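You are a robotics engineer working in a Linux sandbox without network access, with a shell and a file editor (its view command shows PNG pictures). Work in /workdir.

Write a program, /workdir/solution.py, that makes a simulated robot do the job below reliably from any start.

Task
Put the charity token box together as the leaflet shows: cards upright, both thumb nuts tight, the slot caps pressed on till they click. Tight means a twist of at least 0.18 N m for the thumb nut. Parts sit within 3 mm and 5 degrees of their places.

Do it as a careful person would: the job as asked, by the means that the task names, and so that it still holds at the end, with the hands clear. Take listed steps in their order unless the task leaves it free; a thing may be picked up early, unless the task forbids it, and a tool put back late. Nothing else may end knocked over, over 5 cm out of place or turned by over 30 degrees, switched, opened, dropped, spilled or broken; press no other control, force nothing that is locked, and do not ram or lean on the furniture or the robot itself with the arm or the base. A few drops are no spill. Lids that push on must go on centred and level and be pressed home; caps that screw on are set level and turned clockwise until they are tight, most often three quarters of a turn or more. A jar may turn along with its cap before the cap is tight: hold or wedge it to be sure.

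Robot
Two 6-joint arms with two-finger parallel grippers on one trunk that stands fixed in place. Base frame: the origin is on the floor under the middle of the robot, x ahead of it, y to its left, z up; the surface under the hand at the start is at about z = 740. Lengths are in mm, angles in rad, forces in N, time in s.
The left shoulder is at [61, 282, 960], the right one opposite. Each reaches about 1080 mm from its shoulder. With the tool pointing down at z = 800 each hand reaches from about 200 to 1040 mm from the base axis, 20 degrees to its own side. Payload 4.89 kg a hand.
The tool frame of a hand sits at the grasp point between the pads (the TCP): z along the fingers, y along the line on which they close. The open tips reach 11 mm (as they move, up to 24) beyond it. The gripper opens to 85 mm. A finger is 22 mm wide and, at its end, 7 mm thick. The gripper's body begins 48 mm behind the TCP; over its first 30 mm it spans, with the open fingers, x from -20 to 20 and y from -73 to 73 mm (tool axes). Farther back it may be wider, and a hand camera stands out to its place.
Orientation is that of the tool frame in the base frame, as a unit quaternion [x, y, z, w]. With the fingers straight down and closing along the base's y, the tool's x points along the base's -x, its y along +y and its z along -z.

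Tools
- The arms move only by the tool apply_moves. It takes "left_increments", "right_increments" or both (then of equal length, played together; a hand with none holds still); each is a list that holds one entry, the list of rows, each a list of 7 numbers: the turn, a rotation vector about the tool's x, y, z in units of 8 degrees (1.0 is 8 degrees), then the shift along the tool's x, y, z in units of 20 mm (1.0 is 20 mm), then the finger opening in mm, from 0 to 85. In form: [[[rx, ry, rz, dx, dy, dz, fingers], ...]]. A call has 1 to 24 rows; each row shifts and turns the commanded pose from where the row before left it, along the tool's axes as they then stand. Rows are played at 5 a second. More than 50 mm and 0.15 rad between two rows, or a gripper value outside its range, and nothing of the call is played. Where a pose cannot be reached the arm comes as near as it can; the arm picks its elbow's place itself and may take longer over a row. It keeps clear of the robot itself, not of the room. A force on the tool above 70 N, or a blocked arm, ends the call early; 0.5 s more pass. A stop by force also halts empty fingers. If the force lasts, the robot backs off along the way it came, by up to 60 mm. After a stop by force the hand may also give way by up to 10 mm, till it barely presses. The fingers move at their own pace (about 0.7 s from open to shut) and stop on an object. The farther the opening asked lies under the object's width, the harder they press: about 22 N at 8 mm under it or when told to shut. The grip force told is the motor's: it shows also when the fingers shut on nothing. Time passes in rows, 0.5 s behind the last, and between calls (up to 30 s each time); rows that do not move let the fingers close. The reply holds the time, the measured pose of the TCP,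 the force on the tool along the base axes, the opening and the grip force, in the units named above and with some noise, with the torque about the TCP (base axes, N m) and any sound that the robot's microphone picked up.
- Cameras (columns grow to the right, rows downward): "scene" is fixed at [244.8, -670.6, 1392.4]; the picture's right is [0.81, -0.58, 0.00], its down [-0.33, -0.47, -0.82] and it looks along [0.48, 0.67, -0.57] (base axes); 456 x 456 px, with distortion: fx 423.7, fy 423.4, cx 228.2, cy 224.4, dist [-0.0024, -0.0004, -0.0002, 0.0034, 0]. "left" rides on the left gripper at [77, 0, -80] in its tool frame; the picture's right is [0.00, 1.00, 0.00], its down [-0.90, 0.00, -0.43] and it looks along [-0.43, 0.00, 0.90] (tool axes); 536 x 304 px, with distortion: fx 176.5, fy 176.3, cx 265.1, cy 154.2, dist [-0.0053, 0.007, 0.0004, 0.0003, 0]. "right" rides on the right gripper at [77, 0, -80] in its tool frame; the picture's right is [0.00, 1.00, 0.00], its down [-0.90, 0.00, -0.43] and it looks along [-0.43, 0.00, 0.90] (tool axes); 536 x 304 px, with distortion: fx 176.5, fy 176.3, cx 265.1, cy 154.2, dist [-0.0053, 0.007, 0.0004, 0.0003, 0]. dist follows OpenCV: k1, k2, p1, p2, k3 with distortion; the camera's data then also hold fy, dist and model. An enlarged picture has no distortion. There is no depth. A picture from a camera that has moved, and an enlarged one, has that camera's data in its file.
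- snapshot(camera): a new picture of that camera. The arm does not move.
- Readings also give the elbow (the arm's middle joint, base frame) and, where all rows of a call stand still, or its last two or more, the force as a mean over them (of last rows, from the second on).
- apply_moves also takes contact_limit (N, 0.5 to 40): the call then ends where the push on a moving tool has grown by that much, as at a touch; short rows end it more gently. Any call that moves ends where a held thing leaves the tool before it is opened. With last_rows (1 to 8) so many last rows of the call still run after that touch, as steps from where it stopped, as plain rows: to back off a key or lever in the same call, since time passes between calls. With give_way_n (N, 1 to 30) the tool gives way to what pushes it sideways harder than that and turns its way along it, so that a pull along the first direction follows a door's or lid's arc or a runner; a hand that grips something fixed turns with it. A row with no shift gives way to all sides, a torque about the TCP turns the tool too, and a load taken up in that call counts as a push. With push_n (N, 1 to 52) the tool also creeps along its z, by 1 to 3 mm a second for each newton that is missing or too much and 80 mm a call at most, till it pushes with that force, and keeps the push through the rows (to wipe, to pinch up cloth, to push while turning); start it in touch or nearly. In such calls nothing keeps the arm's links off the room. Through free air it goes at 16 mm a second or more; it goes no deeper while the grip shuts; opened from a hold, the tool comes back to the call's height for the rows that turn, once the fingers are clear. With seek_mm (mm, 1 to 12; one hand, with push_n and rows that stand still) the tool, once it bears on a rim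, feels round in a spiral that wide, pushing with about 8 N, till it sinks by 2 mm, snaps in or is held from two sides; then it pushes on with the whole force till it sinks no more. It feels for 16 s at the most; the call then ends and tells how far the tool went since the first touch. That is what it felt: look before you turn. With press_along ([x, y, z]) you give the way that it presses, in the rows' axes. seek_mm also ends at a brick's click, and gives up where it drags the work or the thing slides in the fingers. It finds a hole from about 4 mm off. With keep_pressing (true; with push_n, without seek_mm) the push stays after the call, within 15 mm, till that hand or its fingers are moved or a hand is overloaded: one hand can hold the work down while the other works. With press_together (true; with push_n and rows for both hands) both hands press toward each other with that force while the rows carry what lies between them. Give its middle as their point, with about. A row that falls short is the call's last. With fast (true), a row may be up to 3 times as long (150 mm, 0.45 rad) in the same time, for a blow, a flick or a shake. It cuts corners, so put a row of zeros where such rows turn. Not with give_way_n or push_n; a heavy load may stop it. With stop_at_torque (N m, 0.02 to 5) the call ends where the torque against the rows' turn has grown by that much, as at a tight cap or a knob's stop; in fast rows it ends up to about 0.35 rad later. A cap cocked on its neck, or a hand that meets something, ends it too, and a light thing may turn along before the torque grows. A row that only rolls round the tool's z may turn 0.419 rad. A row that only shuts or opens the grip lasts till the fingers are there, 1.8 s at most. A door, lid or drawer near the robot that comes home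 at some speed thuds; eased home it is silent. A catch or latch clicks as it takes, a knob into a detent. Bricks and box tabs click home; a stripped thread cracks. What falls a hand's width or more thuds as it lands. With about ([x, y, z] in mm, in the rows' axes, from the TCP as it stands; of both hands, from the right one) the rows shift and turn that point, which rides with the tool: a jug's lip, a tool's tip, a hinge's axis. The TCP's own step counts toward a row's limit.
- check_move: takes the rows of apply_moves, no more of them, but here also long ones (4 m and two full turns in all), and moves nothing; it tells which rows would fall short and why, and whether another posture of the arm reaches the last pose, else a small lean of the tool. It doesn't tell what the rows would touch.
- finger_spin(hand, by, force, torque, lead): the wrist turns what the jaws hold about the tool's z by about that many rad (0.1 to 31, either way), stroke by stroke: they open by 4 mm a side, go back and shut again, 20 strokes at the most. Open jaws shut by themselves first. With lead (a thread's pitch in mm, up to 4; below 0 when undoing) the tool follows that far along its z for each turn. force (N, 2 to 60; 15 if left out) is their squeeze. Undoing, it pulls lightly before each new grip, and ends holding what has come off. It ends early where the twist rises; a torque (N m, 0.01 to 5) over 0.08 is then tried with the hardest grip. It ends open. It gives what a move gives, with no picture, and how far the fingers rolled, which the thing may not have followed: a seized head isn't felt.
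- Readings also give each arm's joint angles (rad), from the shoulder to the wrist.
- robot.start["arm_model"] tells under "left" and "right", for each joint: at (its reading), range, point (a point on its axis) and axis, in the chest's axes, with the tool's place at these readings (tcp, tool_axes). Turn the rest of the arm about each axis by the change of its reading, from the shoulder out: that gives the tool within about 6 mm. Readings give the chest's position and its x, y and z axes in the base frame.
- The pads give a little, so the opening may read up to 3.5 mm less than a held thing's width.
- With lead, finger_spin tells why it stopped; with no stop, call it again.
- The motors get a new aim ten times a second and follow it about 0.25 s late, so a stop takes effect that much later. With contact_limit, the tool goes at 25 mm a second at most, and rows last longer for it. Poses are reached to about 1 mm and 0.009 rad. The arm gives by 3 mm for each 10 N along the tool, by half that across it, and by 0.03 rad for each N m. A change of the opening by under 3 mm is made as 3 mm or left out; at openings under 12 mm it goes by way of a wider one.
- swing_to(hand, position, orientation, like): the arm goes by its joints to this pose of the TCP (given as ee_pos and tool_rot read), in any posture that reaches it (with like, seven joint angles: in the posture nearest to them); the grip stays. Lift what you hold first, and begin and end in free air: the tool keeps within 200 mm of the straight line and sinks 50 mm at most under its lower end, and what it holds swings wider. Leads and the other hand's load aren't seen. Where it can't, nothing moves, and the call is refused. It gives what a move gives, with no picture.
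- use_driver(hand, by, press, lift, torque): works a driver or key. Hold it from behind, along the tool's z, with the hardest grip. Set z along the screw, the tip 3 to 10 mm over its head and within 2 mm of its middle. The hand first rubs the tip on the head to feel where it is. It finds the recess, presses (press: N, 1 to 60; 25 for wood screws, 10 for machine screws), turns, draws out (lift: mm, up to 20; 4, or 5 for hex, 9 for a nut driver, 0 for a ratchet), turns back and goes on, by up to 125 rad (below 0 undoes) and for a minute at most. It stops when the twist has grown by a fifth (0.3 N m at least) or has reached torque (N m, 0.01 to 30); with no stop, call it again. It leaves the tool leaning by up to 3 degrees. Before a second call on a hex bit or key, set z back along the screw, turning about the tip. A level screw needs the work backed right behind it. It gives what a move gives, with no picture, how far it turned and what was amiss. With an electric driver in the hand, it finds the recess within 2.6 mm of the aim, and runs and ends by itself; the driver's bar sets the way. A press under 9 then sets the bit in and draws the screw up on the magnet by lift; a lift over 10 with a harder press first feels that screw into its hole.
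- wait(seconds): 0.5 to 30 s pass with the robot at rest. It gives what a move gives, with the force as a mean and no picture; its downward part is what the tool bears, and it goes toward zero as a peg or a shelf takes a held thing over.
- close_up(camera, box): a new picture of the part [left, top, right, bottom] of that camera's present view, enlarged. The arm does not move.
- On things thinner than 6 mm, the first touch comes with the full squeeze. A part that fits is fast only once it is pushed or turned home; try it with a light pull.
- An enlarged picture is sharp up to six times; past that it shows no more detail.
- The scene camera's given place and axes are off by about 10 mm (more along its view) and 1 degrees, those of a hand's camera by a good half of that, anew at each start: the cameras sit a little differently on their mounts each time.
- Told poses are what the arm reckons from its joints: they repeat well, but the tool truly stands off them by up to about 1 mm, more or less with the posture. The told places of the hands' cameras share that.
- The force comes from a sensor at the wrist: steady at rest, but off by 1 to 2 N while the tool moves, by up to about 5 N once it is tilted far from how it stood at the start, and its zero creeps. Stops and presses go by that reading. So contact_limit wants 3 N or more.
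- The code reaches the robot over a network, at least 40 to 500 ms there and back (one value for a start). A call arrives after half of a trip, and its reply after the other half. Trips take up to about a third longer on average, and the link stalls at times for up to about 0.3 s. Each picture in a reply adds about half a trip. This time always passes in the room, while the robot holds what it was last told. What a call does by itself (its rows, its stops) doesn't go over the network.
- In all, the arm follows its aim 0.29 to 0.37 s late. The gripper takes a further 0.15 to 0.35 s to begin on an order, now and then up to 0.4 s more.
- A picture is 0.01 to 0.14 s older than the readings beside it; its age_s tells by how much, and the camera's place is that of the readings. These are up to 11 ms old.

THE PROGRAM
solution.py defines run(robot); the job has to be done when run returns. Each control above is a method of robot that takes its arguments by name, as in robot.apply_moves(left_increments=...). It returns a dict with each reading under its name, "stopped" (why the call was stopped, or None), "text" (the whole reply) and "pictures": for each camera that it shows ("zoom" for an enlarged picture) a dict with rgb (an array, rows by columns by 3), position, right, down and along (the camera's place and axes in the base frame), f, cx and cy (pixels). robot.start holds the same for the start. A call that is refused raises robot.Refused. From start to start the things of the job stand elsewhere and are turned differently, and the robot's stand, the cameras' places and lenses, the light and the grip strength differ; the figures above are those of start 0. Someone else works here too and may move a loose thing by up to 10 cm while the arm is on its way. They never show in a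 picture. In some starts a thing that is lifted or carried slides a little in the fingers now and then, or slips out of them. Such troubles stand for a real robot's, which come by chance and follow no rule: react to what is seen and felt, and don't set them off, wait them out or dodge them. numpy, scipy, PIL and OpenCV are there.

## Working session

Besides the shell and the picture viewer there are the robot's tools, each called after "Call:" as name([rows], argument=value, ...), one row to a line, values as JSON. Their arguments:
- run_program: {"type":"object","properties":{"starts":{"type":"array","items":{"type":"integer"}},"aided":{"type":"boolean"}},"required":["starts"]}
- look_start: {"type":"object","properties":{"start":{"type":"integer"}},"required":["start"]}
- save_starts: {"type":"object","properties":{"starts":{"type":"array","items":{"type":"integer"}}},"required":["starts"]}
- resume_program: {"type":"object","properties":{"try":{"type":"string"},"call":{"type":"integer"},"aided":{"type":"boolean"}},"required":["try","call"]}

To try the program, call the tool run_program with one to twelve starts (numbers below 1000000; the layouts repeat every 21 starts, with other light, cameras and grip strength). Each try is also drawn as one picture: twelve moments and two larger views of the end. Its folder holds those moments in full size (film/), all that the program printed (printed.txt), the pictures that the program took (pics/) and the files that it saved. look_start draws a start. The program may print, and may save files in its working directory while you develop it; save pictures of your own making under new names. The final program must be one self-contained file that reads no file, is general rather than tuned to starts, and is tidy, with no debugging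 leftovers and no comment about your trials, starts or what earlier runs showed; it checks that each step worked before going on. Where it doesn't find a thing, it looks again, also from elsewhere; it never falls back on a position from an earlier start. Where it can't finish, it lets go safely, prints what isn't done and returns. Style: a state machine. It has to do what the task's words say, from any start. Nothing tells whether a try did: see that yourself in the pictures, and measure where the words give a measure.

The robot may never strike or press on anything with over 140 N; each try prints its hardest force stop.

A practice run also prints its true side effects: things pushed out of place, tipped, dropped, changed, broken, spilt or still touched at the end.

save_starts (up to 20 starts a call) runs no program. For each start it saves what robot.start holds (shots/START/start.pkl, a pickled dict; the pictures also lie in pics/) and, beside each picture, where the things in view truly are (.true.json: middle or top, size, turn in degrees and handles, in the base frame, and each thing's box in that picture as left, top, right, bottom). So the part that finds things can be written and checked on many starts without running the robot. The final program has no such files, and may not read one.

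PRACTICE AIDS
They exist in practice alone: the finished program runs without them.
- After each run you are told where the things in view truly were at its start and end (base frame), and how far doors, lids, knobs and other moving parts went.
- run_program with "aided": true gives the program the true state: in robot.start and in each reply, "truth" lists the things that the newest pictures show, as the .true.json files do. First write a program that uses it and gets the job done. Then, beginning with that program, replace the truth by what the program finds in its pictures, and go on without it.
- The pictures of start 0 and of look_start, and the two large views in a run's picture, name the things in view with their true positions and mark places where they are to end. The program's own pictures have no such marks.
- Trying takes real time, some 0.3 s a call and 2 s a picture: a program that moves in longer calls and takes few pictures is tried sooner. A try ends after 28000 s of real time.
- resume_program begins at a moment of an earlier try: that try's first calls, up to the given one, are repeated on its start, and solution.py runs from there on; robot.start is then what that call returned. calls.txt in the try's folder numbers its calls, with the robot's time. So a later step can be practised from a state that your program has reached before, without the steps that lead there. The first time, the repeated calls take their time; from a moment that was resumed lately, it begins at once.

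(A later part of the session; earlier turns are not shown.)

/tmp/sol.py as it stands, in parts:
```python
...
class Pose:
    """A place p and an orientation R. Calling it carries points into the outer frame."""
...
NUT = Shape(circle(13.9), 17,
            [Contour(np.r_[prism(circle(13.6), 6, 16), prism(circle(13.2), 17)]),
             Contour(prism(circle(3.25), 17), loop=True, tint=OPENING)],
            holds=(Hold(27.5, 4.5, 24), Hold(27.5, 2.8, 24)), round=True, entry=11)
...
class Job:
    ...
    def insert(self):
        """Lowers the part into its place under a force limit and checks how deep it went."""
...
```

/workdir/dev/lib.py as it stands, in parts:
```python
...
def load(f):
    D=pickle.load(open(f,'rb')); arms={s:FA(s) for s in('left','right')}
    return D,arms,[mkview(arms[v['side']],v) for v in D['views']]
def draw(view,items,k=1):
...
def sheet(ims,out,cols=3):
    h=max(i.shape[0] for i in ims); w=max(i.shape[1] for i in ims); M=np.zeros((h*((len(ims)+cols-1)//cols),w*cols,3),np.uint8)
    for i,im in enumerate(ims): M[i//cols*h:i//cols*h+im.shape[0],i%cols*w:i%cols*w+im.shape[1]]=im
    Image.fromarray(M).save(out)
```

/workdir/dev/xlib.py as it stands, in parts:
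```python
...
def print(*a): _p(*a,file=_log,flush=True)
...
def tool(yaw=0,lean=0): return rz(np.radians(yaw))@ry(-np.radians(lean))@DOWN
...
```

```bash
cd /workdir && cat dev/src/p3_shapes.py dev/src/p4_vision.py
```

```text
# ------------------------------------------------------------------------------------- parts

# A colour is told by the logarithms of red over green, blue over green and brightness, each less
# the bare table's. Its tint weighs log R, G, B so that it falls by about 1 at the part's edge.
COLOURS = {
    "table": (lambda r, b, v: (abs(r) < 0.06) & (abs(b) < 0.07) & (v > -0.5), None),
    "green": (lambda r, b, v: (r < -0.24) & (b < 0.2) & (v < -0.35), (-2.5, 2.5, 0)),
    "red": (lambda r, b, v: r > 0.4, (1.2, -1.2, 0)),
    "yellow": (lambda r, b, v: b < -0.35, (0.3, 0.9, -1.2)),
    "blue": (lambda r, b, v: (r < -0.22) & (b > 0.33), (-0.5, -0.7, 1.2)),
    "black": (lambda r, b, v: (abs(r) < 0.18) & (abs(b - 0.15) < 0.2) & (v < -0.5), (-1.2, 0, 0)),
    "white": (lambda r, b, v: (b - r > 0.09) & (r > -0.11) & (v > 0), (0, 0, 3.0)),
    "clear": (lambda r, b, v: (abs(r + 0.16) < 0.09) & (b > 0.04) & (abs(v + 0.23) < 0.32),
              (-2.0, -4.0, 6.0)),
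}
OPENING = (-0.6, -0.6, -0.6)    # tint of a slot or hole, which is darker than what is round it


@dataclass(eq=False)
class Contour:
    """A closed edge in a part's frame: the silhouette of the points, or the loop through them."""
    points: np.ndarray
    loop: bool = False
    sign: int = 1           # -1 where the part's colour is outside the loop
    tint: tuple = None      # the part's own if left out


@dataclass(frozen=True)
class Hold:
    """A way to take a part between the jaws."""
    width: float
    depth: float            # height on the part down to which the fingers go
    yaws: int               # at how many yaws round the part it is the same
    offset: float = 0.0     # along the part's x
    yaw: float = 0.0        # 0: the jaws close along the part's y


@dataclass(eq=False)
class Shape:
    """A kind of part. Its frame has the origin in the middle of its underside."""
    outline: np.ndarray
    height: float
    contours: list
    holds: tuple = ()
    round: bool = False     # else it is the same only after half a turn
    lean: float = 0.0       # how far the tool may lean when it sets the part in
    entry: float = 0.0      # height over its seat at which it can first touch
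    rest: float = 0.0       # height over the table at which it waits

    @property
    def corners(self):
        return prism(self.outline, 0, self.height)


ROW = {"blue": -68.0, "yellow": 0.0, "red": 68.0}   # places along the base, as on the leaflet
STUDS = {"left": -135.0, "right": 135.0}
TUBE_LINE, CARD_LINE = 18.0, -44.0                  # places across the base
FLOOR, RIM, SHOULDER, STUD_TIP = 17.8, 27.5, 116.0, 139.0       # heights on the base

PLATE_OUTLINE = np.array([[149, 14], [106, 30.5], [-106, 30.5], [-149, 14],
                          [-149, -14], [-106, -30.5], [106, -30.5], [149, -14]])

BASE = Shape(oblong(300, 120), FLOOR, [Contour(prism(oblong(300, 120), 3, 16.4))])
RACK = Shape(oblong(40, 116), 16, [Contour(prism(oblong(40, 116), 1, 16))])
CARD = Shape(oblong(50, 4), 50, [Contour(prism(oblong(50, 4), 0, 50))],
             holds=(Hold(4, 24, 2),), lean=deg(45), entry=9, rest=5)
TUBE = Shape(circle(25), 102.6, [Contour(prism(circle(25), 0, 102.6))],
             holds=(Hold(50, 70, 24),), round=True, lean=deg(16), entry=10)
PLATE = Shape(PLATE_OUTLINE, 12,
              [Contour(prism(PLATE_OUTLINE, 12), loop=True)]
              + [Contour(prism(circle(radius, x), 12), loop=True, sign=-1)
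                 for radius, places in ((26.1, ROW), (3.6, STUDS)) for x in places.values()],
              holds=(Hold(61, 2.8, 2), Hold(20, 2.8, 2, 34, np.pi / 2),
                     Hold(20, 2.8, 2, -34, np.pi / 2)),
              lean=deg(21), entry=STUD_TIP - SHOULDER)
NUT = Shape(circle(13.9), 17,
            [Contour(np.r_[prism(circle(13.6), 6, 16), prism(circle(13.2), 17)]),
             Contour(prism(circle(3.25), 17), loop=True, tint=OPENING)],
            holds=(Hold(27.5, 4.5, 24), Hold(27.5, 2.8, 24)), round=True, entry=11)
CAP = Shape(circle(28.5), 19,
            [Contour(np.r_[prism(circle(28.5), 8, 18), prism(circle(27.7), 19)]),
             Contour(prism(oblong(31.5, 3.6), 19), loop=True, tint=OPENING)],
            holds=(Hold(57, 8.5, 24), Hold(57, 3, 24)), lean=deg(16), entry=5.5)


@dataclass(eq=False)
class Part:
    shape: Shape
    colour: str
    pose: Pose = None       # where it was last seen


@dataclass(eq=False)
class Place:
    """Where a part belongs."""
    name: str
    shape: Shape
    colour: str
    seat: Pose              # in the frame of the box's base
    part: Part = None
    done: bool = False
    tries: int = 0


def leaflet():
    """The places in the order in which they are filled."""
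    top = SHOULDER + PLATE.height
    return ([Place(f"{colour} card", CARD, colour, Pose([x, CARD_LINE, FLOOR]))
             for colour, x in ROW.items()]
            + [Place(f"tube behind the {colour} card", TUBE, "clear", Pose([x, TUBE_LINE, FLOOR]))
               for colour, x in reversed(ROW.items())]
            + [Place("top plate", PLATE, "white", Pose([0, TUBE_LINE, SHOULDER]))]
            + [Place(f"{side} thumb nut", NUT, "black", Pose([x, TUBE_LINE, top]))
               for side, x in STUDS.items()]
            + [Place(f"{colour} cap", CAP, colour, Pose([x, TUBE_LINE, top - CAP.entry]))
               for colour, x in ROW.items()])


# ------------------------------------------------------------------------------------ vision

CELL = 2.0      # side of a cell in maps of the table, whose rows run along y and columns along x
MAP_SIZE = (int((AREA[1] - AREA[0]) / CELL), int((AREA[3] - AREA[2]) / CELL))
MAP_ORIGIN = np.array([AREA[0], AREA[2]])


def fill(image, corners, value):
    corners = np.clip(corners[hull(corners)], -1e4, 1e4)
    cv2.fillConvexPoly(image, np.int32(np.round(corners * 16)), value, shift=4)


def disc(radius):
    return cv2.getStructuringElement(cv2.MORPH_ELLIPSE, (2 * int(radius) + 1,) * 2)


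def sample(image, pixels):
    pixels = np.float32(pixels)
    return cv2.remap(image, pixels[..., 0], pixels[..., 1], cv2.INTER_LINEAR,
                     borderMode=cv2.BORDER_REPLICATE)


class View:
    """An enlarged picture of a hand camera."""

    def __init__(self, arm, picture):
        self.arm, self.tool, self.opening = arm, arm.pose, arm.read("opening")
        self.rgb = np.float32(picture["rgb"])
        axes = np.transpose([picture["right"], picture["down"], picture["along"]])
        self.told = Pose(picture["position"], turn(rotvec(axes)))
        self.f = picture["f"]
        self.centre = np.array([picture["cx"], picture["cy"]]) - 0.5
        self.free = self.unhidden()
        self.tones = None

    @property
    def camera(self):
        return self.told @ self.arm.mount

    def project(self, points):
        rays = self.camera.inverse()(points)
        return rays[..., :2] / np.maximum(rays[..., 2:], 1) * self.f + self.centre

    def scale(self, points):
        """Pixels to a millimetre at the points."""
        return self.f / np.maximum(self.camera.inverse()(points)[..., 2], 20)

    def shows(self, point):
        return sample(self.free, self.project(point)[None, None])[0, 0] > 0.9

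    def unhidden(self):
        """1 where the picture is not taken up by the hand itself."""
        free = np.ones(self.rgb.shape[:2], np.float32)
        for ranges in finger_blocks(self.opening) + BODY_BLOCKS[:2]:
            fill(free, self.project(self.tool(block(*ranges))), 0)
        free[[0, -1]] = free[:, [0, -1]] = 0
        return cv2.erode(free, disc(3 + self.f / 100))

    def from_above(self, image, height):
        """The image as a map of the level at that height."""
        axes = self.camera.R.T
        origin = axes @ (np.r_[MAP_ORIGIN, height] - self.camera.p)
        lens = np.array([[self.f, 0, self.centre[0]], [0, self.f, self.centre[1]], [0, 0, 1]])
        return cv2.warpPerspective(image, lens @ np.c_[axes[:, :2] * CELL, origin], MAP_SIZE,
                                   flags=cv2.INTER_LINEAR | cv2.WARP_INVERSE_MAP)

    def mask(self, colour):
        """1 where the picture has the colour."""
        if self.tones is None:
            r, g, b = np.log(cv2.GaussianBlur(self.rgb, (0, 0), 1) + 6).transpose(2, 0, 1)
            tones = np.dstack([r - g, b - g, (r + g + b) / 3])
            spots = self.project(block(range(660, 1080, 8), range(-500, 560, 8), [TABLE]))[None]
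            table = sample(tones, spots)[sample(self.free, spots) > 0.9]
            if len(table):
                warm = table[:, 0] - table[:, 1]
                tones -= np.median(table[abs(warm - np.percentile(warm, 70)) < 0.06], axis=0)
            self.tones = tones.transpose(2, 0, 1)
        mask = np.uint8(COLOURS[colour][0](*self.tones))
        if colour in ("clear", "white"):    # the table shows through tubes and the plate's holes
            mask = cv2.morphologyEx(cv2.morphologyEx(mask, cv2.MORPH_OPEN, disc(1)),
                                    cv2.MORPH_CLOSE, disc(self.f / 14))
        return np.float32(mask)

    def trace(self, contour, pose):
        """The contour's points in sight, their outward normals and how many points it has."""
        corners = contour.points
        if not contour.loop:
            corners = corners[hull(self.project(pose(corners)))]
        corners = np.r_[corners, corners[:1]]
        pixels = self.project(pose(corners))
        sides = np.diff(pixels, axis=0)
        lengths = np.linalg.norm(sides, axis=1) + 1e-9
        run = np.r_[0, np.cumsum(lengths)]
        count = int(np.clip(run[-1] / 5, 8, 300))
        at = (np.arange(count) + 0.5) * run[-1] / count
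        side = np.searchsorted(run, at) - 1
        share = ((at - run[side]) / lengths[side])[:, None]
        points = corners[side] * (1 - share) + corners[side + 1] * share
        winding = np.sign(cv2.contourArea(np.float32(pixels), oriented=True))
        normals = sides[side, ::-1] * [1, -1] / lengths[side, None] * winding * contour.sign
        seen = sample(self.free, self.project(pose(points))[None])[0] > 0.9
        return points[seen], normals[seen], count

    def edges(self, pixels, normals, tint, reach):
        """Where the tint falls off along each normal within reach, and whether it does."""
        offsets = np.arange(-np.ceil(reach) - 4, np.ceil(reach) + 4.1, 0.5)
        lines = pixels[:, None] + offsets[:, None] * normals[:, None]
        aside = (normals[:, ::-1] * [1.3, -1.3])[:, None]
        profile = np.mean([sample(self.rgb, lines + k * aside) for k in (-1, 0, 1)], axis=0)
        fall = -8 * ndimage.gaussian_filter1d(np.log(profile + 6) @ tint, 2.5, axis=1, order=1)
        each = np.arange(len(pixels))
        near = np.where(abs(offsets) <= reach, 1 - 0.5 * (offsets / reach) ** 2, 0)
        rough = np.argmax(np.sqrt(np.maximum(fall, 0)) * near, axis=1)
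        slope = ndimage.gaussian_filter1d(profile, 2, axis=1, order=1)
        change = np.einsum("nsc,nc->ns", slope, slope[each, rough])
        window = abs(np.arange(len(offsets)) - rough[:, None]) <= 4
        peak = np.clip(np.argmax(np.where(window, change, -np.inf), axis=1), 1, len(offsets) - 2)
        before, top, after = (change[each, peak + k] for k in (-1, 0, 1))
        bend = np.minimum(before - 2 * top + after, -1e-9)
        shift = offsets[peak] + np.clip(0.25 * (before - after) / bend, -0.5, 0.5)
        found = (fall[each, rough] > 0.22) & (top >= before) & (top >= after)
        return pixels + shift[:, None] * normals, found


SURE = 0.5                                      # share of matching contour that confirms a fit
ON_TABLE = (30, 30, 0.05, 1e-4, 1e-4, 0.3)      # how far shifts and turns may be off in a fit


def fit(views, shape, colour, guess, reach, slack=ON_TABLE, frame=None, calibrate=None):
    """Moves the guess till the shape's contours lie on the pictures' edges.

    The edges are sought up to `reach` mm away. `slack` holds the spread of the guess along and
    about the axes of `frame`. With an arm as `calibrate`, its camera's mount is fitted as well.
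    Returns the pose and the share of the contours in sight that found an edge.
    """
    frame = frame or Pose(guess.p)
    slack = np.r_[slack, [15, 15, 15, 0.02, 0.02, 0.02] if calibrate else []]
    local, mount = frame.inverse() @ guess, calibrate.mount if calibrate else None

    def posed(x):
        change = x * slack
        if calibrate:
            calibrate.mount = mount @ Pose(change[6:9], turn(change[9:]))
        return frame @ Pose(change[:3], turn(change[3:6])) @ local

    def misses(x):
        pose = posed(x)
        return np.concatenate([np.sum((view.project(pose(points)) - edges) * normals, axis=1)
                               for view, points, edges, normals in matches])

    x = np.zeros(len(slack))
    for distance in (reach, reach, reach / 2, reach / 4, 0, 0):
        pose, matches, found, scales, whole = posed(x), [], [], [], 0
        for view in views:
            traces = [view.trace(contour, pose) for contour in shape.contours]
            if any(len(points) for points, _, _ in traces):
                whole += sum(count for _, _, count in traces)
            for contour, (points, normals, _) in zip(shape.contours, traces):
                if len(points):
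                    scale = view.scale(pose(points))
                    edges, good = view.edges(view.project(pose(points)), normals,
                                             contour.tint or COLOURS[colour][1],
                                             np.clip(distance * scale.mean(), 3, 50))
                    matches.append((view, points, edges, normals))
                    found.append(good)
                    scales.append(scale)
        if not matches:
            return guess, 0.0
        found, scales = np.concatenate(found), np.concatenate(scales)
        spread = np.hypot(0.5, 0.2 * scales)
        for width in (distance / 2, distance / 4, distance / 8):
            miss = misses(x)
            slopes = np.transpose([misses(x + 1e-3 * e) - miss for e in np.eye(len(x))]) / 1e-3
            weight = found / (1 + (miss / np.hypot(spread, width * scales)) ** 2) ** 2
            weighted = slopes.T * weight / (2 * spread) ** 2
            x -= np.linalg.solve(weighted @ slopes + np.eye(len(x)), weighted @ miss + x)
    return posed(x), np.sum(found & (abs(misses(x)) < 2.5 * spread)) / max(len(found), 0.3 * whole)


def footprint(views, colour, heights):
    """A map of where the views show the colour at all the heights, and one of what they see."""
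    hits = seen = 0
    for view in views:
        mask = view.mask(colour)
        visible = np.min([view.from_above(view.free, z) for z in heights], axis=0) > 0.9
        hits += visible * np.min([view.from_above(mask, z) for z in heights], axis=0)
        seen += visible
    return np.float32(hits / np.maximum(seen, 1)), np.float32(seen > 0)


def table_top(views):
    """A map of the table top."""
    bare = np.uint8(footprint(views, "table", [TABLE])[0] > 0.6)
    labels, count = ndimage.label(cv2.morphologyEx(bare, cv2.MORPH_OPEN, disc(4)))
    table = np.zeros_like(bare)
    if count:
        largest = 1 + np.argmax(np.bincount(labels.ravel())[1:])
        fill(table, np.argwhere(labels == largest)[:, ::-1], 1)
    return table > 0


def likely_places(views, on_table, shape, colour, count=6):
    """The places on the table where the colour best fills the shape's outline, best first."""
    low = max(shape.rest + 0.2 * shape.height, 20 * (shape is CARD))
    hits, seen = footprint(views, colour, TABLE + np.array([low, shape.rest + 0.9 * shape.height]))
    radius = np.linalg.norm(shape.outline, axis=1).max()
    half = int(radius / CELL) + 8
    left, top, width, height = cv2.boundingRect(np.uint8(on_table & (hits > 0.3)))
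    if not width:
        return []
    corner = np.maximum([left - 8, top - 8], 0)
    crop = np.s_[corner[1]:top + height + 8, corner[0]:left + width + 8]
    hits, seen = (hits * on_table)[crop], seen[crop]
    yaws = [0.0] if len(shape.outline) > 8 else np.linspace(0, np.pi, 30, endpoint=False)
    best, best_yaw = np.zeros(hits.shape), np.zeros(hits.shape)
    for yaw in yaws:
        inside = np.zeros((2 * half + 1,) * 2, np.uint8)
        fill(inside, shape.outline @ spin(yaw)[:2, :2].T / CELL + half, 1)
        around = cv2.dilate(inside, disc(6)) - cv2.dilate(inside, disc(2))
        means = []
        for stencil in (np.float32(inside), np.float32(around)):
            total, sight = (cv2.filter2D(image, -1, stencil / stencil.sum(),
                                         borderType=cv2.BORDER_CONSTANT) for image in (hits, seen))
            means.append(total / np.maximum(sight, 0.7))
        score = means[0] - means[1]
        best_yaw[score > best] = yaw
        best = np.maximum(best, score)
    places = []
    while len(places) < count and best.max() > 0.15:
        row, column = np.unravel_index(np.argmax(best), best.shape)
        middle = MAP_ORIGIN + CELL * (corner + [column, row])
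        places.append(Pose([*middle, TABLE + shape.rest], spin(best_yaw[row, column])))
        cv2.circle(best, (int(column), int(row)), int(min(1.2 * radius, 50) / CELL), 0, -1)
    return places


def darkest(views, points, poses):
    """Of the poses, the one that puts the points on the darkest pixels."""
    def brightness(pose):
        spots = [view.project(pose(points))[None] for view in views]
        weights = np.concatenate([sample(v.free, s)[0] for v, s in zip(views, spots)])
        values = np.concatenate([sample(v.rgb, s)[0].max(1) for v, s in zip(views, spots)])
        return (weights @ values + 255) / (weights.sum() + 1)
    return min(poses, key=brightness)


def oriented(views, shape, pose):
    """The pose, turned so that the shape's slots lie where the pictures show them."""
    if shape is CAP:
        slot, turns = block(np.linspace(-14, 14, 15), [0], [CAP.height]), range(0, 180, 4)
    elif shape is BASE:
        slot = block(np.add.outer([*ROW.values()], range(-20, 21, 4)).ravel(), [CARD_LINE], [RIM - 2])
        turns = (0, 180)
    else:
        return pose
    return darkest(views, slot, [pose @ Pose(R=spin(deg(angle))) for angle in turns])


def find(views, table, shape, colour):
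    """All the poses at which the views show such a part standing on the table, surest first."""
    found = []
    for guess in likely_places(views, table, shape, colour):
        pose, _ = fit(views, shape, colour, guess, 10)
        found.append(fit(views, shape, colour, oriented(views, shape, pose), 3))
    return [pose for pose, support in sorted(found, key=lambda f: -f[1]) if support >= SURE]
```

```bash
cd /workdir && cat dev/src/p5_plan.py
```

```text
# ---------------------------------------------------------------------------------- planning

LEANS = deg(np.arange(-45, 46, 5))      # of the tool about its closing axis
TAKE_GAP, LEAVE_GAP = 18.0, 10.0        # how much wider than the part the jaws open


def cells(points):
    """Row and column in the maps of the table for points."""
    index = np.int32(np.round((points[..., :2] - MAP_ORIGIN) / CELL))
    return np.clip(index[..., 1], 0, MAP_SIZE[1] - 1), np.clip(index[..., 0], 0, MAP_SIZE[0] - 1)


class Relief:
    """How high things stand on the table, and how near to them a hand would come."""

    MARGINS = ((14, 4.0), (8, 8.0), (4, 25.0), (2, np.inf))     # a gap, the cost of having less

    def __init__(self, ground, solids):
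        self.heights = ground.copy()
        for corners in sorted(solids, key=lambda c: c[:, 2].max()):
            fill(self.heights, (corners[:, :2] - MAP_ORIGIN) / CELL, corners[:, 2].max())
        self.widened = [cv2.dilate(self.heights, disc(gap / CELL)) for gap, _ in self.MARGINS]
        self.for_wrist = cv2.dilate(self.heights, disc(46 / CELL)) + 48

    def hand_cost(self, points):
        where = cells(points)
        return sum(np.where(np.any(points[..., 2] < heights[where] + 2, axis=-1), cost, 0)
                   for heights, (_, cost) in zip(self.widened, self.MARGINS))

    def wrist_cost(self, joints, shoulder):
        chain = [*joints, joints[2] + 0.3 * (shoulder - joints[2])]
        points = np.stack([a + t * (b - a) for a, b in zip(chain, chain[1:])
                           for t in np.linspace(0, 1, 7)], axis=-2)
        gap = np.min(points[..., 2] - self.for_wrist[cells(points)], axis=-1)
        return np.where(gap < 0, np.inf, np.maximum(20 - gap, 0) / 2)


@cache
def grips(shape, hold):
    """Tool poses in the part's frame by lean and yaw, and what each lean costs."""
    poses, costs = [], []
    for lean in LEANS:
        tip = hold.depth + 11 * abs(np.sin(lean))
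        covered = min(shape.height - tip, 35 * np.cos(lean))
        R = turn([0, -lean, 0]) @ DOWN
        tool = Pose([covered / 2 * np.tan(lean), 0, tip] - fingertip(hold.width) * R[:, 2], R)
        poses.append([Pose(R=spin(2 * np.pi * k / hold.yaws))
                      @ Pose([hold.offset, 0, 0], spin(hold.yaw)) @ tool for k in range(hold.yaws)])
        costs.append(abs(np.degrees(lean)) + 3 * max(0, 10 - covered) + abs(hold.offset))
    return poses, np.array(costs)[:, None]


def grip_costs(arm, shape, hold, pose, relief, gap, lift):
    """What it costs the arm to have each of the grips on the part there; inf where it can't."""
    poses = grips(shape, hold)[0]
    p = pose(np.array([[grip.p for grip in row] for row in poses]))
    R = pose.R @ np.array([[grip.R for grip in row] for row in poses])
    stretch = np.maximum(arm.stretch(p, R), arm.stretch(p + lift * UP, R))
    joints, roll = arm.posture(p, R)
    costs = (np.maximum(stretch - arm.STRETCH + 12, 0) / 3 + stretch / 200 + abs(roll)
             + relief.wrist_cost(joints, arm.shoulder))
    costs[(stretch > arm.STRETCH) | (abs(roll) > arm.ROLL)] = np.inf
    able = np.isfinite(costs)
    fingers = hand_points(hold.width)
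    hand = np.r_[hand_points(hold.width + gap), fingers[fingers[:, 2] > 0]]
    costs[able] += relief.hand_cost(hand @ R[able].transpose(0, 2, 1) + p[able][:, None])
    return costs


@dataclass
class Plan:
    cost: float
    arm: Arm
    part: Part
    hold: Hold
    grip: Pose      # the tool in the part's frame
    turn: Pose      # the part in the frame of its goal, by its symmetry
    goal: Pose
    place: Place = None     # none where the part only goes to a free spot


class Planner:
    """Chooses the arm and the grip that take a part from where it is to a goal."""

    def __init__(self, arms, relief, part, pose=None):
        self.relief, self.part, shape = relief, part, part.shape
        self.picks = {(arm, hold): grips(shape, hold)[1]
                      + grip_costs(arm, shape, hold, pose or part.pose, relief, TAKE_GAP, 12)
                      for arm in arms for hold in shape.holds}
        self.picks = {way: costs for way, costs in self.picks.items() if np.isfinite(costs).any()}

    def towards(self, goal, place=None):
        shape, best = self.part.shape, None
        for (arm, hold), pick in self.picks.items():
            lift = shape.entry + 12 if place else 12
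            leave = grip_costs(arm, shape, hold, goal, self.relief, LEAVE_GAP, lift)
            if place:
                leave[abs(LEANS) > shape.lean] = np.inf
            for k in range(0, hold.yaws, 1 if shape.round or not place else hold.yaws // 2):
                total = pick + np.roll(leave, -k, axis=1)
                lean, yaw = np.unravel_index(np.argmin(total), total.shape)
                if total[lean, yaw] < (best.cost if best else np.inf):
                    best = Plan(total[lean, yaw], arm, self.part, hold,
                                grips(shape, hold)[0][lean][yaw],
                                Pose(R=spin(2 * np.pi * k / hold.yaws)), goal, place)
        return best


def free_spots(shape, relief, table):
    """Poses on bare table with room for the part, the roomiest and nearest first."""
    room = CELL * ndimage.distance_transform_edt(table & (relief.heights <= TABLE))
    rim = np.vstack([np.linspace(a, b, 12 if shape is PLATE else 1)
                     for a, b in zip(shape.outline, np.roll(shape.outline, 1, axis=0))])
    spots = []
    for middle in block(range(600, 900, 20), range(-440, 560, 20), [TABLE]):
        for yaw in deg(np.arange(0, 180, 30 if shape is PLATE else 180)):
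            pose = Pose(middle, spin(yaw))
            gap = room[cells(pose(prism(np.r_[rim, rim / 2], 0)))].min()
            if gap >= 22:
                distance = np.hypot(middle[0] - 600, 0.6 * middle[1])
                spots.append((distance - 4 * min(gap, 60), pose))
    return [pose for _, pose in sorted(spots, key=lambda spot: spot[0])]
```

```bash
cd /workdir && cat dev/src/p6_job.py; cat dev/probe.py dev/build.sh dev/lib.py
```

```text
# ------------------------------------------------------------------------------------ the job

IN_HAND = (3.0, 0.7, 3.0, 0.01, 0.08, 0.02)     # how far a held part may be off, in tool axes
NEARBY = (3.0, 3.0, 3.0, 0.05, 0.05, 0.05)
TIGHTEN_TO = 0.3                                # N m; the job asks for 0.18 at least


class Trouble(Exception):
    """The job can't be finished."""


class Job:
    """The state machine: each state is a method that returns the next state."""

    def __init__(self, robot):
        self.link = Link(robot)
        self.arms = [Arm(self.link, side) for side in ("left", "right")]
        self.places = leaflet()
        self.parts = [Part(place.shape, place.colour) for place in self.places]
        self.base, self.rack = Part(BASE, "green"), Part(RACK, "black")
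        self.views = []         # the newest pictures of the whole table
        self.table = None       # map of the table top
        self.ground = None      # map of the heights of what is not a known part
        self.plan = None
        self.held = None        # the part of the plan in the tool frame, while it is held

    def run(self):
        state = self.survey
        while state:
            state = state()

    # ---- what is known

    def loose(self):
        placed = [place.part for place in self.places]
        return [part for part in self.parts if part not in placed]

    def seat(self, place):
        return self.base.pose @ place.seat

    def relief(self, without=None, finished=False):
        solids = [part.pose(part.shape.corners) for part in self.loose() + [self.rack]
                  if part.pose and part is not without]
        solids += [self.seat(place)(place.shape.corners) for place in self.places
                   if place.part or (finished and place.shape is not CAP)]
        solids.append(self.base.pose(prism(BASE.outline, RIM)))
        solids += [self.base.pose(prism(circle(7, x, TUBE_LINE), STUD_TIP)) for x in STUDS.values()]
        return Relief(self.ground, solids)

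    def notice(self, views, parts):
        """Brings the parts' poses up to date from the views and returns the parts seen."""
        seen, missed = [], []
        for part in parts:
            if part.pose and not any(view.shows(part.pose.p) for view in views):
                continue
            pose, support = part.pose and fit(views, part.shape, part.colour, part.pose, 4) or (0, 0)
            if support >= SURE:
                part.pose = pose
            (seen if support >= SURE else missed).append(part)
        for part in missed:
            others = [other.pose for other in self.loose()
                      if other.pose and other is not part and other.shape is part.shape]
            others += [self.seat(place) for place in self.places if place.part]
            for pose in find(views, self.table, part.shape, part.colour):
                if part is self.base or all(np.linalg.norm((pose.p - other.p)[:2]) > 25
                                            for other in others):
                    part.pose = pose
                    seen.append(part)
                    break
        return seen

    def chart_paper(self):
        """Maps the leaflet, which is white and not the top plate, as an obstacle."""
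        paper = np.uint8(footprint(self.views, "white", [TABLE + 10])[0] > 0.6)
        for part in self.parts:
            if part.pose and part.shape is PLATE:
                fill(paper, (part.pose(prism(oblong(340, 100), 0))[:, :2] - MAP_ORIGIN) / CELL, 0)
        paper = cv2.morphologyEx(cv2.morphologyEx(paper, cv2.MORPH_CLOSE, disc(25)),
                                 cv2.MORPH_OPEN, disc(10))
        self.ground = TABLE + 130 * np.float32(paper)

    # ---- moving

    def use(self, arm):
        """Sends the other arm out of the way."""
        for other in self.arms:
            if other is not arm and np.linalg.norm(other.pose.p - other.home.p) > 30:
                other.travel(other.home)
        return arm

    def view_from(self, arm, point, distance, roll=0.0, lean=0.0, takes_in=None):
        self.use(arm).travel(arm.aloft(arm.viewpoint(point, distance, roll, lean)))
        return arm.look(takes_in)

    def close_view(self, pose, margin=12.0):
        """A picture of the plan's part at that pose."""
        corners = self.plan.part.shape.corners
        grown = corners + margin * np.sign(corners - corners.mean(0))
        return self.plan.arm.look(pose(grown))

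    # ---- states

    def survey(self):
        """Takes pictures of the whole table."""
        self.views = []
        for arm in self.arms:
            self.use(arm).asked = 85.0
            for x, y, lean in ((730, 430, 0), (900, 430, 10), (900, 140, 10), (730, 140, 0)):
                arm.travel(Pose([x, 40 + y * arm.sign, 1050], turn([0, -deg(lean), 0]) @ DOWN))
                self.views.append(arm.look())
        return self.take_stock if self.base.pose else self.calibrate

    def calibrate(self):
        """Finds the box's base and fits each camera's mount to views of it from all round."""
        guesses = likely_places(self.views, table_top(self.views), BASE, "green", 1)
        if not guesses:
            raise Trouble("the box's base is not to be seen")
        pose = guesses[0]
        for arm in reversed(self.arms):
            views = [view for view in self.views if view.arm is arm]
            for roll, distance, lean in ((-135, 300, 0), (-80, 380, 0), (-30, 280, 0),
                                         (30, 310, 25), (80, 380, 0), (135, 300, 0)):
                views.append(self.view_from(arm, pose.p, distance, deg(roll), deg(lean),
                                            pose(prism(oblong(350, 170), 10))))
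            for reach in (20, 8):
                pose, support = fit(views, BASE, "green", Pose([*pose.p[:2], TABLE], pose.R), reach,
                                    (30, 30, 0.3, 1e-4, 1e-4, 0.3), calibrate=arm)
            if support < 0.7:
                raise Trouble("the cameras can't be calibrated on the box's base")
        self.base.pose = oriented(views, BASE, Pose([*pose.p[:2], TABLE], pose.R))
        return self.take_stock

    def take_stock(self):
        """Finds all that is loose in the survey."""
        self.table = table_top(self.views)
        things = [self.base, self.rack] + self.loose()
        seen = self.notice(self.views, things)
        for part in self.loose():
            if part not in seen:
                part.pose = None
        if self.ground is None:
            self.chart_paper()
        return self.choose

    def choose(self):
        """Plans the next move."""
        place = next((place for place in self.places if not place.done), None)
        if not place:
            return self.finish
        place.tries += 1
        if place.tries > 10:
            raise Trouble(f"the {place.name} does not go in")
        self.plan = self.plan_ahead(place) or self.plan_for(place)
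        return self.locate if self.plan else self.survey

    def plan_for(self, place, parts=None):
        """The cheapest way to fill the place, by way of a free spot if there is no other."""
        planners = [Planner(self.arms, self.relief(part), part) for part in parts or self.loose()
                    if part.pose and (part.shape, part.colour) == (place.shape, place.colour)]
        plans = [planner.towards(self.seat(place), place) for planner in planners]
        if not any(plans) and place.shape is not CARD:
            plans = [self.plan_relay(planner, place) for planner in planners]
        return min(filter(None, plans), key=lambda plan: plan.cost, default=None)

    def plan_relay(self, planner, place):
        part, tried = planner.part, []
        for spot in free_spots(part.shape, planner.relief, self.table) if planner.picks else []:
            if any(np.linalg.norm(spot.p - other.p) + 60 * abs(spot.yaw - other.yaw) < 45
                   for other in tried):
                continue
            tried.append(spot)
            plan = planner.towards(spot)
            if plan and Planner(self.arms, planner.relief, part, spot).towards(self.seat(place), place):
                return plan
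            if len(tried) > 60:
                break
        return None

    def plan_ahead(self, current):
        """A plan to fetch a nut or cap that the finished box would be in the way of."""
        if current.shape is not TUBE:
            return None
        for place in self.places:
            for part in self.loose():
                if (place.shape in (NUT, CAP) and part.pose
                        and (part.shape, part.colour) == (place.shape, place.colour)
                        and not Planner(self.arms, self.relief(part, finished=True), part).picks):
                    plan = self.plan_relay(Planner(self.arms, self.relief(part), part), place)
                    if plan:
                        return plan
        return None

    def locate(self):
        """Looks at the part and its neighbours from above, and plans anew if any has moved."""
        arm, part = self.plan.arm, self.plan.part
        before = {other: other.pose for other in [self.rack] + self.loose() if other.pose}
        tool = part.pose @ self.plan.grip
        arm.asked = 85.0
        view = self.view_from(arm, part.pose.p, 340, arm.posture(tool.p, tool.R)[1])
        if part not in self.notice([view], list(before)):
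            return self.search
        moved = any(np.linalg.norm(other.pose.p - pose.p) > 5 for other, pose in before.items())
        return self.choose if moved else self.pick

    def search(self):
        """Looks for the part from several sides of where it was, then all over the table."""
        arm, part = self.plan.arm, self.plan.part
        arm.asked = 85.0
        views = [self.view_from(arm, part.pose.p, 400, deg(roll)) for roll in (-80, 0, 80)]
        return self.choose if part in self.notice(views, [self.rack] + self.loose()) else self.survey

    def pick(self):
        """Measures the part from close by, takes it and checks its width."""
        plan = self.plan
        arm, part, width = plan.arm, plan.part, plan.hold.width
        arm.asked = width + TAKE_GAP
        over = max(40, part.shape.height - plan.hold.depth + 15)
        arm.travel((part.pose @ plan.grip).raised(over))
        pose, support = fit([self.close_view(part.pose)], part.shape, part.colour, part.pose, 5)
        if support < SURE:
            return self.search
        part.pose = pose
        tool = pose @ plan.grip
        arm.move(tool.raised(over - 10))
        if arm.move(tool, step=5, contact_limit=6) or abs(arm.grip(max(width - 12, 0)) - width) > 3:
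            arm.grip(width + TAKE_GAP)
            return self.search
        self.held = arm.pose.inverse() @ pose
        arm.load = self.held(part.shape.corners)
        return self.carry if plan.place else self.set_down

    def holding(self):
        return abs(self.plan.arm.read("opening") - self.plan.hold.width) <= 3

    def measure_held(self):
        """Updates how the part sits in the fingers; returns the picture, or None if it is gone."""
        arm, part = self.plan.arm, self.plan.part
        if not self.holding():
            return None
        tool = arm.pose
        view = self.close_view(tool @ self.held, 20)
        pose, support = fit([view], part.shape, part.colour, tool @ self.held, 5, IN_HAND,
                            tool @ Pose([0, 0, 10]))
        if support >= 0.35:
            self.held = tool.inverse() @ pose
        return view

    def tool_for(self, goal):
        """The tool's pose that brings the held part to the goal."""
        pose = goal @ self.plan.turn
        tool = pose @ self.held.inverse()
        if self.plan.part.shape.round:
            planned = pose @ self.plan.grip
            tool = Pose(pose.p, spin(wrap(planned.yaw - tool.yaw))) @ tool.shifted(-pose.p)
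        return tool

    def dropped(self):
        """The part has left the fingers."""
        arm, part = self.plan.arm, self.plan.part
        part.pose = Pose([*arm.pose(self.held.p)[:2], TABLE + part.shape.rest])
        self.held, arm.load = None, NOTHING
        return self.search

    def let_go(self):
        arm = self.plan.arm
        self.plan.part.pose = arm.pose @ self.held
        arm.grip(self.plan.hold.width + LEAVE_GAP)
        self.held, arm.load = None, NOTHING

    def set_down(self):
        """Stands the part on its free spot."""
        arm = self.plan.arm
        arm.travel(self.tool_for(self.plan.goal).raised(25))
        if not self.measure_held():
            return self.dropped
        tool = self.tool_for(self.plan.goal)
        arm.move(tool.raised(10))
        arm.move(tool.raised(-6), step=2, contact_limit=4)
        self.let_go()
        self.plan.part.pose = Pose([*self.plan.part.pose.p[:2], TABLE], spin(self.plan.part.pose.yaw))
        return self.choose

    def measure_box(self, view, reach, slack):
        """Updates the box's pose by its base or, once that is on, by its top plate."""
        top = next(place for place in self.places if place.shape is PLATE)
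        shape, colour, seat = (PLATE, "white", top.seat) if top.done else (BASE, "green", Pose())
        pose, support = fit([view], shape, colour, self.base.pose @ seat, reach,
                            (slack, slack, 0.05, 1e-4, 1e-4, slack / 150))
        if support >= 0.4:
            self.base.pose = pose @ seat.inverse()
        return support >= 0.4

    def carry(self):
        """Brings the part to the box, measures the box and lines the part up over its place."""
        arm, place = self.plan.arm, self.plan.place
        tool = self.tool_for(self.seat(place))
        aim = self.base.pose([0, -175 if place.shape is PLATE else 0, 10])
        view = self.view_from(arm, aim, 350, arm.posture(tool.p, tool.R)[1],
                              takes_in=self.base.pose(prism(oblong(340, 160), 0, SHOULDER)))
        if not self.holding():
            return self.dropped
        if not self.measure_box(view, 8, 10):
            raise Trouble("the box is not where it was")
        arm.travel(self.tool_for(self.seat(place)).raised(place.shape.entry + 16))
        return self.insert

    def insert(self):
        """Lowers the part into its place under a force limit and checks how deep it went."""
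        arm, place = self.plan.arm, self.plan.place
        view = self.measure_held()
        if not view:
            return self.dropped
        if place.shape is not PLATE:
            self.measure_box(view, 2, 0.7)
        tool, entry = self.tool_for(self.seat(place)), place.shape.entry
        for gap in (8, 3):
            arm.move(tool.raised(entry + gap), step=4)
        arm.move(tool.raised(-3), step=2, contact_limit=5)
        short = arm.pose.p[2] - tool.p[2]
        if short > (9.5 if place.shape is NUT else 2.8):
            arm.move(tool.raised(entry + 12))
            place.tries += 1
            if place.tries > 10:
                raise Trouble(f"the {place.name} does not go in")
            return self.insert
        place.part = self.plan.part
        if place.shape is NUT:
            return self.tighten
        self.let_go()
        return self.check

    def tighten(self):
        """Runs the nut down its stud till the twist says that it is tight."""
        arm = self.plan.arm
        for _ in range(6):
            reply = self.link.call("finger_spin", hand=arm.side, by=25, force=15,
                                   torque=TIGHTEN_TO, lead=1.0)
            if "torque asked for" in reply["text"]:
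                break
        self.held, arm.load, arm.asked = None, NOTHING, 45.0
        return self.check

    def check(self):
        """Looks whether the part sits in its place."""
        arm, place, part = self.plan.arm, self.plan.place, self.plan.part
        arm.move(arm.pose.raised(max(40, part.shape.height - self.plan.hold.depth + 15)))
        arm.grip(85)
        seat = self.seat(place)
        pose, support = fit([self.close_view(seat)], part.shape, part.colour, seat, 4, NEARBY)
        if place.shape is CAP:
            return self.press
        place.done = True
        return self.choose

    def press(self):
        """Pushes the cap home with the shut fingers, till it clicks."""
        arm, place = self.plan.arm, self.plan.place
        top = self.seat(place)([0, 0, CAP.height])
        R = arm.eased(Pose(top + 45 * UP, spin(arm.bearing(top)) @ DOWN)).R
        tool = Pose(top - fingertip(0) * R[:, 2], R)
        arm.grip(0)
        arm.travel(tool.raised(15))
        arm.move(tool.raised(-4), step=2, contact_limit=4)
        self.link.heard.clear()
        arm.play(np.zeros((5, 6)), push_n=48, press_along=[float(v) for v in -arm.pose.R[2]])
        arm.move(tool.raised(20))
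        place.done = True
        return self.choose

    def finish(self):
        self.use(None)


def run(robot):
    job = Job(robot)
    try:
        job.run()
    except Trouble as trouble:
        print("Not done:", trouble)


# ======================================================================== dev probe (not final)
import pickle as _pk, time as _time, traceback as _tb, os as _os
np.set_printoptions(precision=2, suppress=True, linewidth=200)
_LOG = None; _S = dict(n=0, job=None, truth={}, fits=[], views=[], quiet=0)
def _log(*a): print(*a, file=_LOG, flush=True)
_call = Link.call
def _lcall(self, name, **k):
    _S['n'] += 1
    r = _call(self, name, **k)
    if r.get('truth'): _S['truth'] = r['truth']
    side = k.get('hand') or ('left' if 'left_increments' in k else 'right')
    if name != 'close_up' and (r.get('stopped') or r.get('heard') or name != 'apply_moves' or len(k) > 1):
        extra = ' | '.join(l for l in r['text'].split('\n') if not l.startswith(('time_s', 'left_', 'right_', 'chest', 'left joints', 'right joints', 'truth')))
        extra = extra.replace('the force on the tool changed by as much as was asked; the commanded pose now lies on the row\'s line, as far along as the tool got', 'TOUCH')
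        _log(f"    #{_S['n']} {name} t={r['time_s']} {[x for x in k if not x.endswith('increments')]} p={r[side+'_ee_pos']} F={r[side+'_force']} T={r[side+'_torque']} op={r[side+'_opening']} {extra[:400]}")
    return r
Link.call = _lcall
_vinit = View.__init__
def _vi(self, arm, picture):
    _vinit(self, arm, picture); self.n = _S['n']; self.idx = len(_S['views'])
    _S['views'].append(dict(n=self.n, side=arm.side, pic=picture, pos=arm.read('ee_pos'), rot=arm.read('tool_rot'), opening=arm.read('opening'), truth=_S['truth'], state=_S.get('state')))
View.__init__ = _vi
_NAMES = {v: k for k, v in list(globals().items()) if isinstance(v, Shape)}
def _rel(a, b, axes=None):
    A = np.eye(3) if axes is None else axes
    return f"d={(a.p - b.p) @ A} r={np.degrees(rotvec(a.R @ b.R.T) @ A)}"
def _true(shape, colour, pose):
    key = {'CARD': colour + ' cause', 'CAP': colour + ' slot', 'TUBE': 'tube', 'NUT': 'nut', 'PLATE': 'plate', 'BASE': 'base', 'RACK': 'rack'}[_NAMES[shape]]
    c = pose([0, 0, 69.5 if shape is BASE else shape.height / 2]); T = [t for t in _S['truth'] if key in t['name']]
    if not T: return ''
    t = min(T, key=lambda t: np.linalg.norm(c - t['centre']))
    return f" TRUE-est={(t['centre'] - c).round(1)} yaw{np.degrees(wrap(deg(t['yaw']) - pose.yaw, np.pi)) * (not shape.round):.1f} tilt{t['tilt']}"
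_fit = fit
def fit(views, shape, colour, guess, reach, slack=ON_TABLE, frame=None, calibrate=None):
    pose, s = _fit(views, shape, colour, guess, reach, slack, frame, calibrate)
    if not _S['quiet']:
        _log(f"    fit {_NAMES[shape]} {colour} #{views[-1].n} sup={s:.2f} at={pose.p} {_rel(pose, guess, frame and frame.R)}{_true(shape, colour, pose)}" + (f" mount {calibrate.mount.p} {rotvec(calibrate.mount.R) * 1e3}" if calibrate else ''))
        _S['fits'].append(dict(views=[v.idx for v in views], shape=_NAMES[shape], colour=colour, guess=(guess.p, guess.R), pose=(pose.p, pose.R), reach=reach, slack=slack, frame=frame and (frame.p, frame.R), support=s, state=_S.get('state')))
    return pose, s
_notice = Job.notice
def _n(self, views, parts):
    before = {p: p.pose for p in parts}; _S['quiet'] += 1
    seen = _notice(self, views, parts); _S['quiet'] -= 1
    for p in parts:
        if p in seen and before[p] and np.linalg.norm(p.pose.p - before[p].p) > 3: _log(f"    MOVED {_NAMES[p.shape]} {p.colour} {before[p].p} -> {p.pose.p} tilt {np.degrees(p.pose.tilt):.0f}{_true(p.shape, p.colour, p.pose)}")
        if p not in seen and (len(views) > 1 or p is self.plan.part) and (not p.pose or any(v.shows(p.pose.p) for v in views)): _log(f"    UNSEEN {_NAMES[p.shape]} {p.colour} {p.pose and p.pose.p}{p.pose and _true(p.shape, p.colour, p.pose)}")
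    return seen
Job.notice = _n
def _wrap(name):
    f = getattr(Job, name)
    def g(self):
        _S['job'] = self; _S['state'] = name; t0 = _time.process_time()
        if name != 'choose': _log(f"  [{name}] #{_S['n']} t={self.link.reading['time_s']}")
        r = f(self)
        if name == 'choose' and self.plan and r and r.__name__ != 'finish':
            p = self.plan; t = p.part.pose @ p.grip
            _log(f"== {p.place.name if p.place else 'RELAY ' + _NAMES[p.part.shape] + ' ' + p.part.colour + ' to ' + str(p.goal.p[:2])} from {p.part.pose.p} {p.arm.side} lean {np.degrees(np.arccos(-t.R[2, 2])):.0f} w {p.hold.width} cost {p.cost:.0f} cpu {_time.process_time() - t0:.1f}")
        if name == 'check' and self.plan.place and _S['truth']:
            B = [t for t in _S['truth'] if 'base' in t['name']]
            _log('    TRUTH', [(t['name'], t['centre'], t['yaw'], t['tilt']) for t in B])
        return r
    g.__name__ = name; setattr(Job, name, g)
for _name in STATES_: _wrap(_name)
_run = run
def run(robot):
    global _LOG
    _LOG = open('log.txt', 'w'); t0 = _time.time()
    try: _run(robot)
    except Exception: _log(_tb.format_exc()); print('CRASH', _tb.format_exc()[-600:])
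    j = _S['job']; _log(f"END t={j.link.reading['time_s']} calls={_S['n']} views={len(_S['views'])} real={_time.time() - t0:.0f} cpu={_time.process_time():.0f} undone={[p.name for p in j.places if not p.done]}")
    _pk.dump(dict(views=_S['views'], fits=_S['fits'], mounts={a.side: (a.mount.p, a.mount.R) for a in j.arms}, start={k: v for k, v in robot.start.items()}), open('data.pkl', 'wb'))
#!/bin/bash
# build.sh [final] [extra file]
cd /workdir; cat dev/src/p*.py > solution.py
if [ "$1" != final ]; then
  python3 - <<'P' >> solution.py
import re
s=open('/workdir/dev/src/p6_job.py').read(); s=s[s.index('# ---- states'):]
names=sorted(set(re.findall(r'return self\.(\w+)(?: if [^\n]*? else self\.(\w+))?\s*\n',s)))
st=sorted({n for pair in names for n in pair if n}|{'survey'})
print('\nSTATES_ =',[n for n in st if re.search(r'def %s\(self\):'%n,s)])
P
  cat dev/probe.py $1 >> solution.py
fi
python3 -c "import solution" && grep -c "" solution.py; grep "^STATES_" solution.py
import sys,glob,pickle,time
src=''.join(open(f).read() for f in sorted(glob.glob('/workdir/dev/src/p*.py')))
open('/tmp/sol.py','w').write(src); sys.path.insert(0,'/tmp')
from sol import *
import sol
from PIL import Image
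np.set_printoptions(precision=2,suppress=True,linewidth=170)
class FA:
    def __init__(s,side): s.side=side; s.mount=Pose()
    def read(s,n): return s.op
def mkview(arm,v):
    arm.pose=Pose(v['pos'],Rotation.from_quat(v['rot']).as_matrix()); arm.op=v['opening']; w=View(arm,v['pic']); w.tag=v.get('tag'); return w
def load(f):
    D=pickle.load(open(f,'rb')); arms={s:FA(s) for s in('left','right')}
    return D,arms,[mkview(arms[v['side']],v) for v in D['views']]
def draw(view,items,k=1):
    im=cv2.resize(np.uint8(view.rgb),None,fx=k,fy=k,interpolation=cv2.INTER_CUBIC)
    im[cv2.resize(view.free,None,fx=k,fy=k)<.5]//=2
    for shape,colour,pose in items:
        for c in shape.contours:
            pts,n,_=view.trace(c,pose)
            if not len(pts): continue
            px=view.project(pose(pts)); e,g=view.edges(px,n,c.tint or COLOURS[colour][1],3)
            sp=np.hypot(.5,.2*view.scale(pose(pts)))
            for p,q,gg,s in zip(px,e,g,sp):
                cv2.circle(im,tuple(np.int32(np.round(((p+.5)*k-.5)*16))),12,(0,255,0) if gg and np.linalg.norm(p-q)<2.5*s else (255,0,255),-1,cv2.LINE_AA,4)
    return im
def sheet(ims,out,cols=3):
    h=max(i.shape[0] for i in ims); w=max(i.shape[1] for i in ims); M=np.zeros((h*((len(ims)+cols-1)//cols),w*cols,3),np.uint8)
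    for i,im in enumerate(ims): M[i//cols*h:i//cols*h+im.shape[0],i%cols*w:i%cols*w+im.shape[1]]=im
    Image.fromarray(M).save(out)
```

```bash
cd /workdir && grep -n "nut" -A14 runs/015_start25/log.txt | cut -c1-230 | head -50; ls runs; ls dev
```

```text
109:== left thumb nut from [668.28 -40.41 740.  ] left lean 0 w 27.5 cost 19 cpu 0.6
110-  [locate] #176 t=293.1
111-  [pick] #178 t=296.9
112-    fit NUT black #180 sup=0.83 at=[668.26 -40.75 740.  ] d=[ 0.37 -0.65  0.  ] r=[ -0.    -0.   -17.29] TRUE-est=[-0.3 -0.2 -0.5] yaw-0.0 tilt0
113-    #182 apply_moves t=303.2 ['contact_limit'] p=[668.1, -40.2, 766.3] F=[0.0, 0.4, 0.1] T=[-0.02, 0.04, 0.0] op=45.1 
114-  [carry] #183 t=304.8
115-    fit PLATE white #185 sup=0.76 at=[808.37 -32.78 856.  ] d=[ 0.54 -0.19 -0.  ] r=[ 0.    0.   -0.04] TRUE-est=[-0.4 -0.2  0. ] yaw0.4 tilt0
116-  [insert] #186 t=309.6
117-    fit NUT black #187 sup=1.00 at=[805.75 102.64 896.56] d=[ 1.08 -0.05 -1.36] r=[0.03 0.92 0.01] TRUE-est=[ 1.1 -0.6 -1.1] yaw-0.0 tilt0
118-    fit PLATE white #187 sup=0.81 at=[808.66 -32.71 856.  ] d=[0.29 0.07 0.  ] r=[ 0.   0.  -0.1] TRUE-est=[-0.7 -0.3  0. ] yaw0.5 tilt0
119-    #190 apply_moves t=314.0 ['contact_limit'] p=[808.0, 102.7, 905.0] F=[-0.1, 0.1, 0.1] T=[0.04, 0.11, -0.01] op=28.1 stopped in row 4 (left hand): TOUCH
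120-  [insert] #191 t=314.9
121-    fit NUT black #192 sup=1.00 at=[807.29 102.99 890.93] d=[ 0.62  0.45 -0.2 ] r=[-0.    0.62  0.01] TRUE-est=[ 0.7  0.  -1.4] yaw-0.0 tilt1
122-    fit PLATE white #192 sup=0.75 at=[808.56 -32.58 856.  ] d=[-0.09  0.13  0.  ] r=[0.   0.   0.04] TRUE-est=[-0.6 -0.4  0. ] yaw0.5 tilt0
123-    #195 apply_moves t=318.9 ['contact_limit'] p=[807.2, 102.2, 904.9] F=[0.0, 0.5, 0.4] T=[-0.06, 0.11, 0.0] op=28.1 stopped in row 4 (left hand): TOUCH
--
156:END t=359.4 calls=236 views=69 real=539 cpu=26 undone=['left thumb nut', 'right thumb nut', 'blue cap', 'yellow cap', 'red cap']
002_start1
003_start8
005_start1
006_start1
007_start1
007_start4
007_start8
008_start1
008_start4
008_start8
009_start4
010_start4
011_start4
012_start4
013_start17
013_start7
014_start25
014_start26
014_start29
014_start33
014_start34
014_start40
015_start25
ba.pkl
ba.py
build.sh
c1.py
col.py
lg.sh
lib.py
mont.py
off.py
probe.py
rect.py
shape.py
shape2.py
shape3.py
src
t1.py
t2.py
t3.py
tab.py
tab.txt
tab2.py
x1.py
x2.py
x3.py
x4.py
x5.py
x6.py
xlib.py
```

```bash
cd /workdir && cat > dev/n1.py <<'E'
import sys; sys.path.insert(0,'/workdir/dev')
from lib import *
D,arms,views=load('runs/015_start25/data.pkl')
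for s,(p,R) in D['mounts'].items(): arms[s].mount=Pose(p,R)
ims=[]
for f in D['fits']:
    if f['shape']=='NUT' and f['state'] in('pick','insert'):
        v=views[f['views'][0]]; T=[t for t in D['views'][f['views'][0]]['truth'] if 'nut' in t['name']]
        pose=Pose(*f['pose']); t=min(T,key=lambda t:np.linalg.norm(np.array(t['centre'])-pose.p))
        print(f['state'],pose.p,t['centre'],t['size'],t['tilt'],f['support'], v.tool.p)
        if len(ims)<4:
            ims.append(draw(v,[(NUT,'black',pose)],1)); ims.append(np.uint8(np.clip((v.rgb/255)**0.5*255,0,255)))
sheet(ims,'view/n1.png',2)
E
python3 dev/n1.py
```

```text
pick [668.26 -40.75 740.  ] [668.0, -41.0, 748.0] [28.0, 27.0, 17.0] 0 0.8297872340425532 [666.7 -40.  806.2]
insert [805.75 102.64 896.56] [807.0, 102.0, 904.0] [28.0, 27.0, 17.0] 0 1.0 [806.6 102.8 921.7]
insert [807.29 102.99 890.93] [808.0, 103.0, 898.0] [28.0, 27.0, 17.0] 1 1.0 [808.  102.7 915.9]
insert [807.84 102.13 890.73] [809.0, 102.0, 898.0] [28.0, 27.0, 17.0] 1 1.0 [808.3 102.2 915.6]
insert [807.05 102.51 890.33] [808.0, 102.0, 898.0] [28.0, 27.0, 17.0] 1 1.0 [807.7 102.6 915.1]
insert [806.95 102.44 891.02] [808.0, 102.0, 898.0] [28.0, 27.0, 17.0] 1 1.0 [807.1 102.5 916.2]
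insert [807.08 102.94 890.6 ] [808.0, 103.0, 898.0] [28.0, 27.0, 17.0] 1 1.0 [807.1 102.9 915.8]
insert [806.87 102.87 891.02] [808.0, 102.0, 898.0] [28.0, 27.0, 17.0] 1 1.0 [806.9 102.8 916.1]
insert [807.89 102.46 891.  ] [809.0, 102.0, 898.0] [28.0, 27.0, 17.0] 1 1.0 [808.2 102.7 915.7]
insert [806.89 102.88 890.45] [808.0, 102.0, 898.0] [28.0, 27.0, 17.0] 1 1.0 [807.1 102.5 915.7]
insert [807.37 102.74 891.43] [808.0, 102.0, 899.0] [28.0, 27.0, 17.0] 1 1.0 [807.8 102.7 916. ]
```

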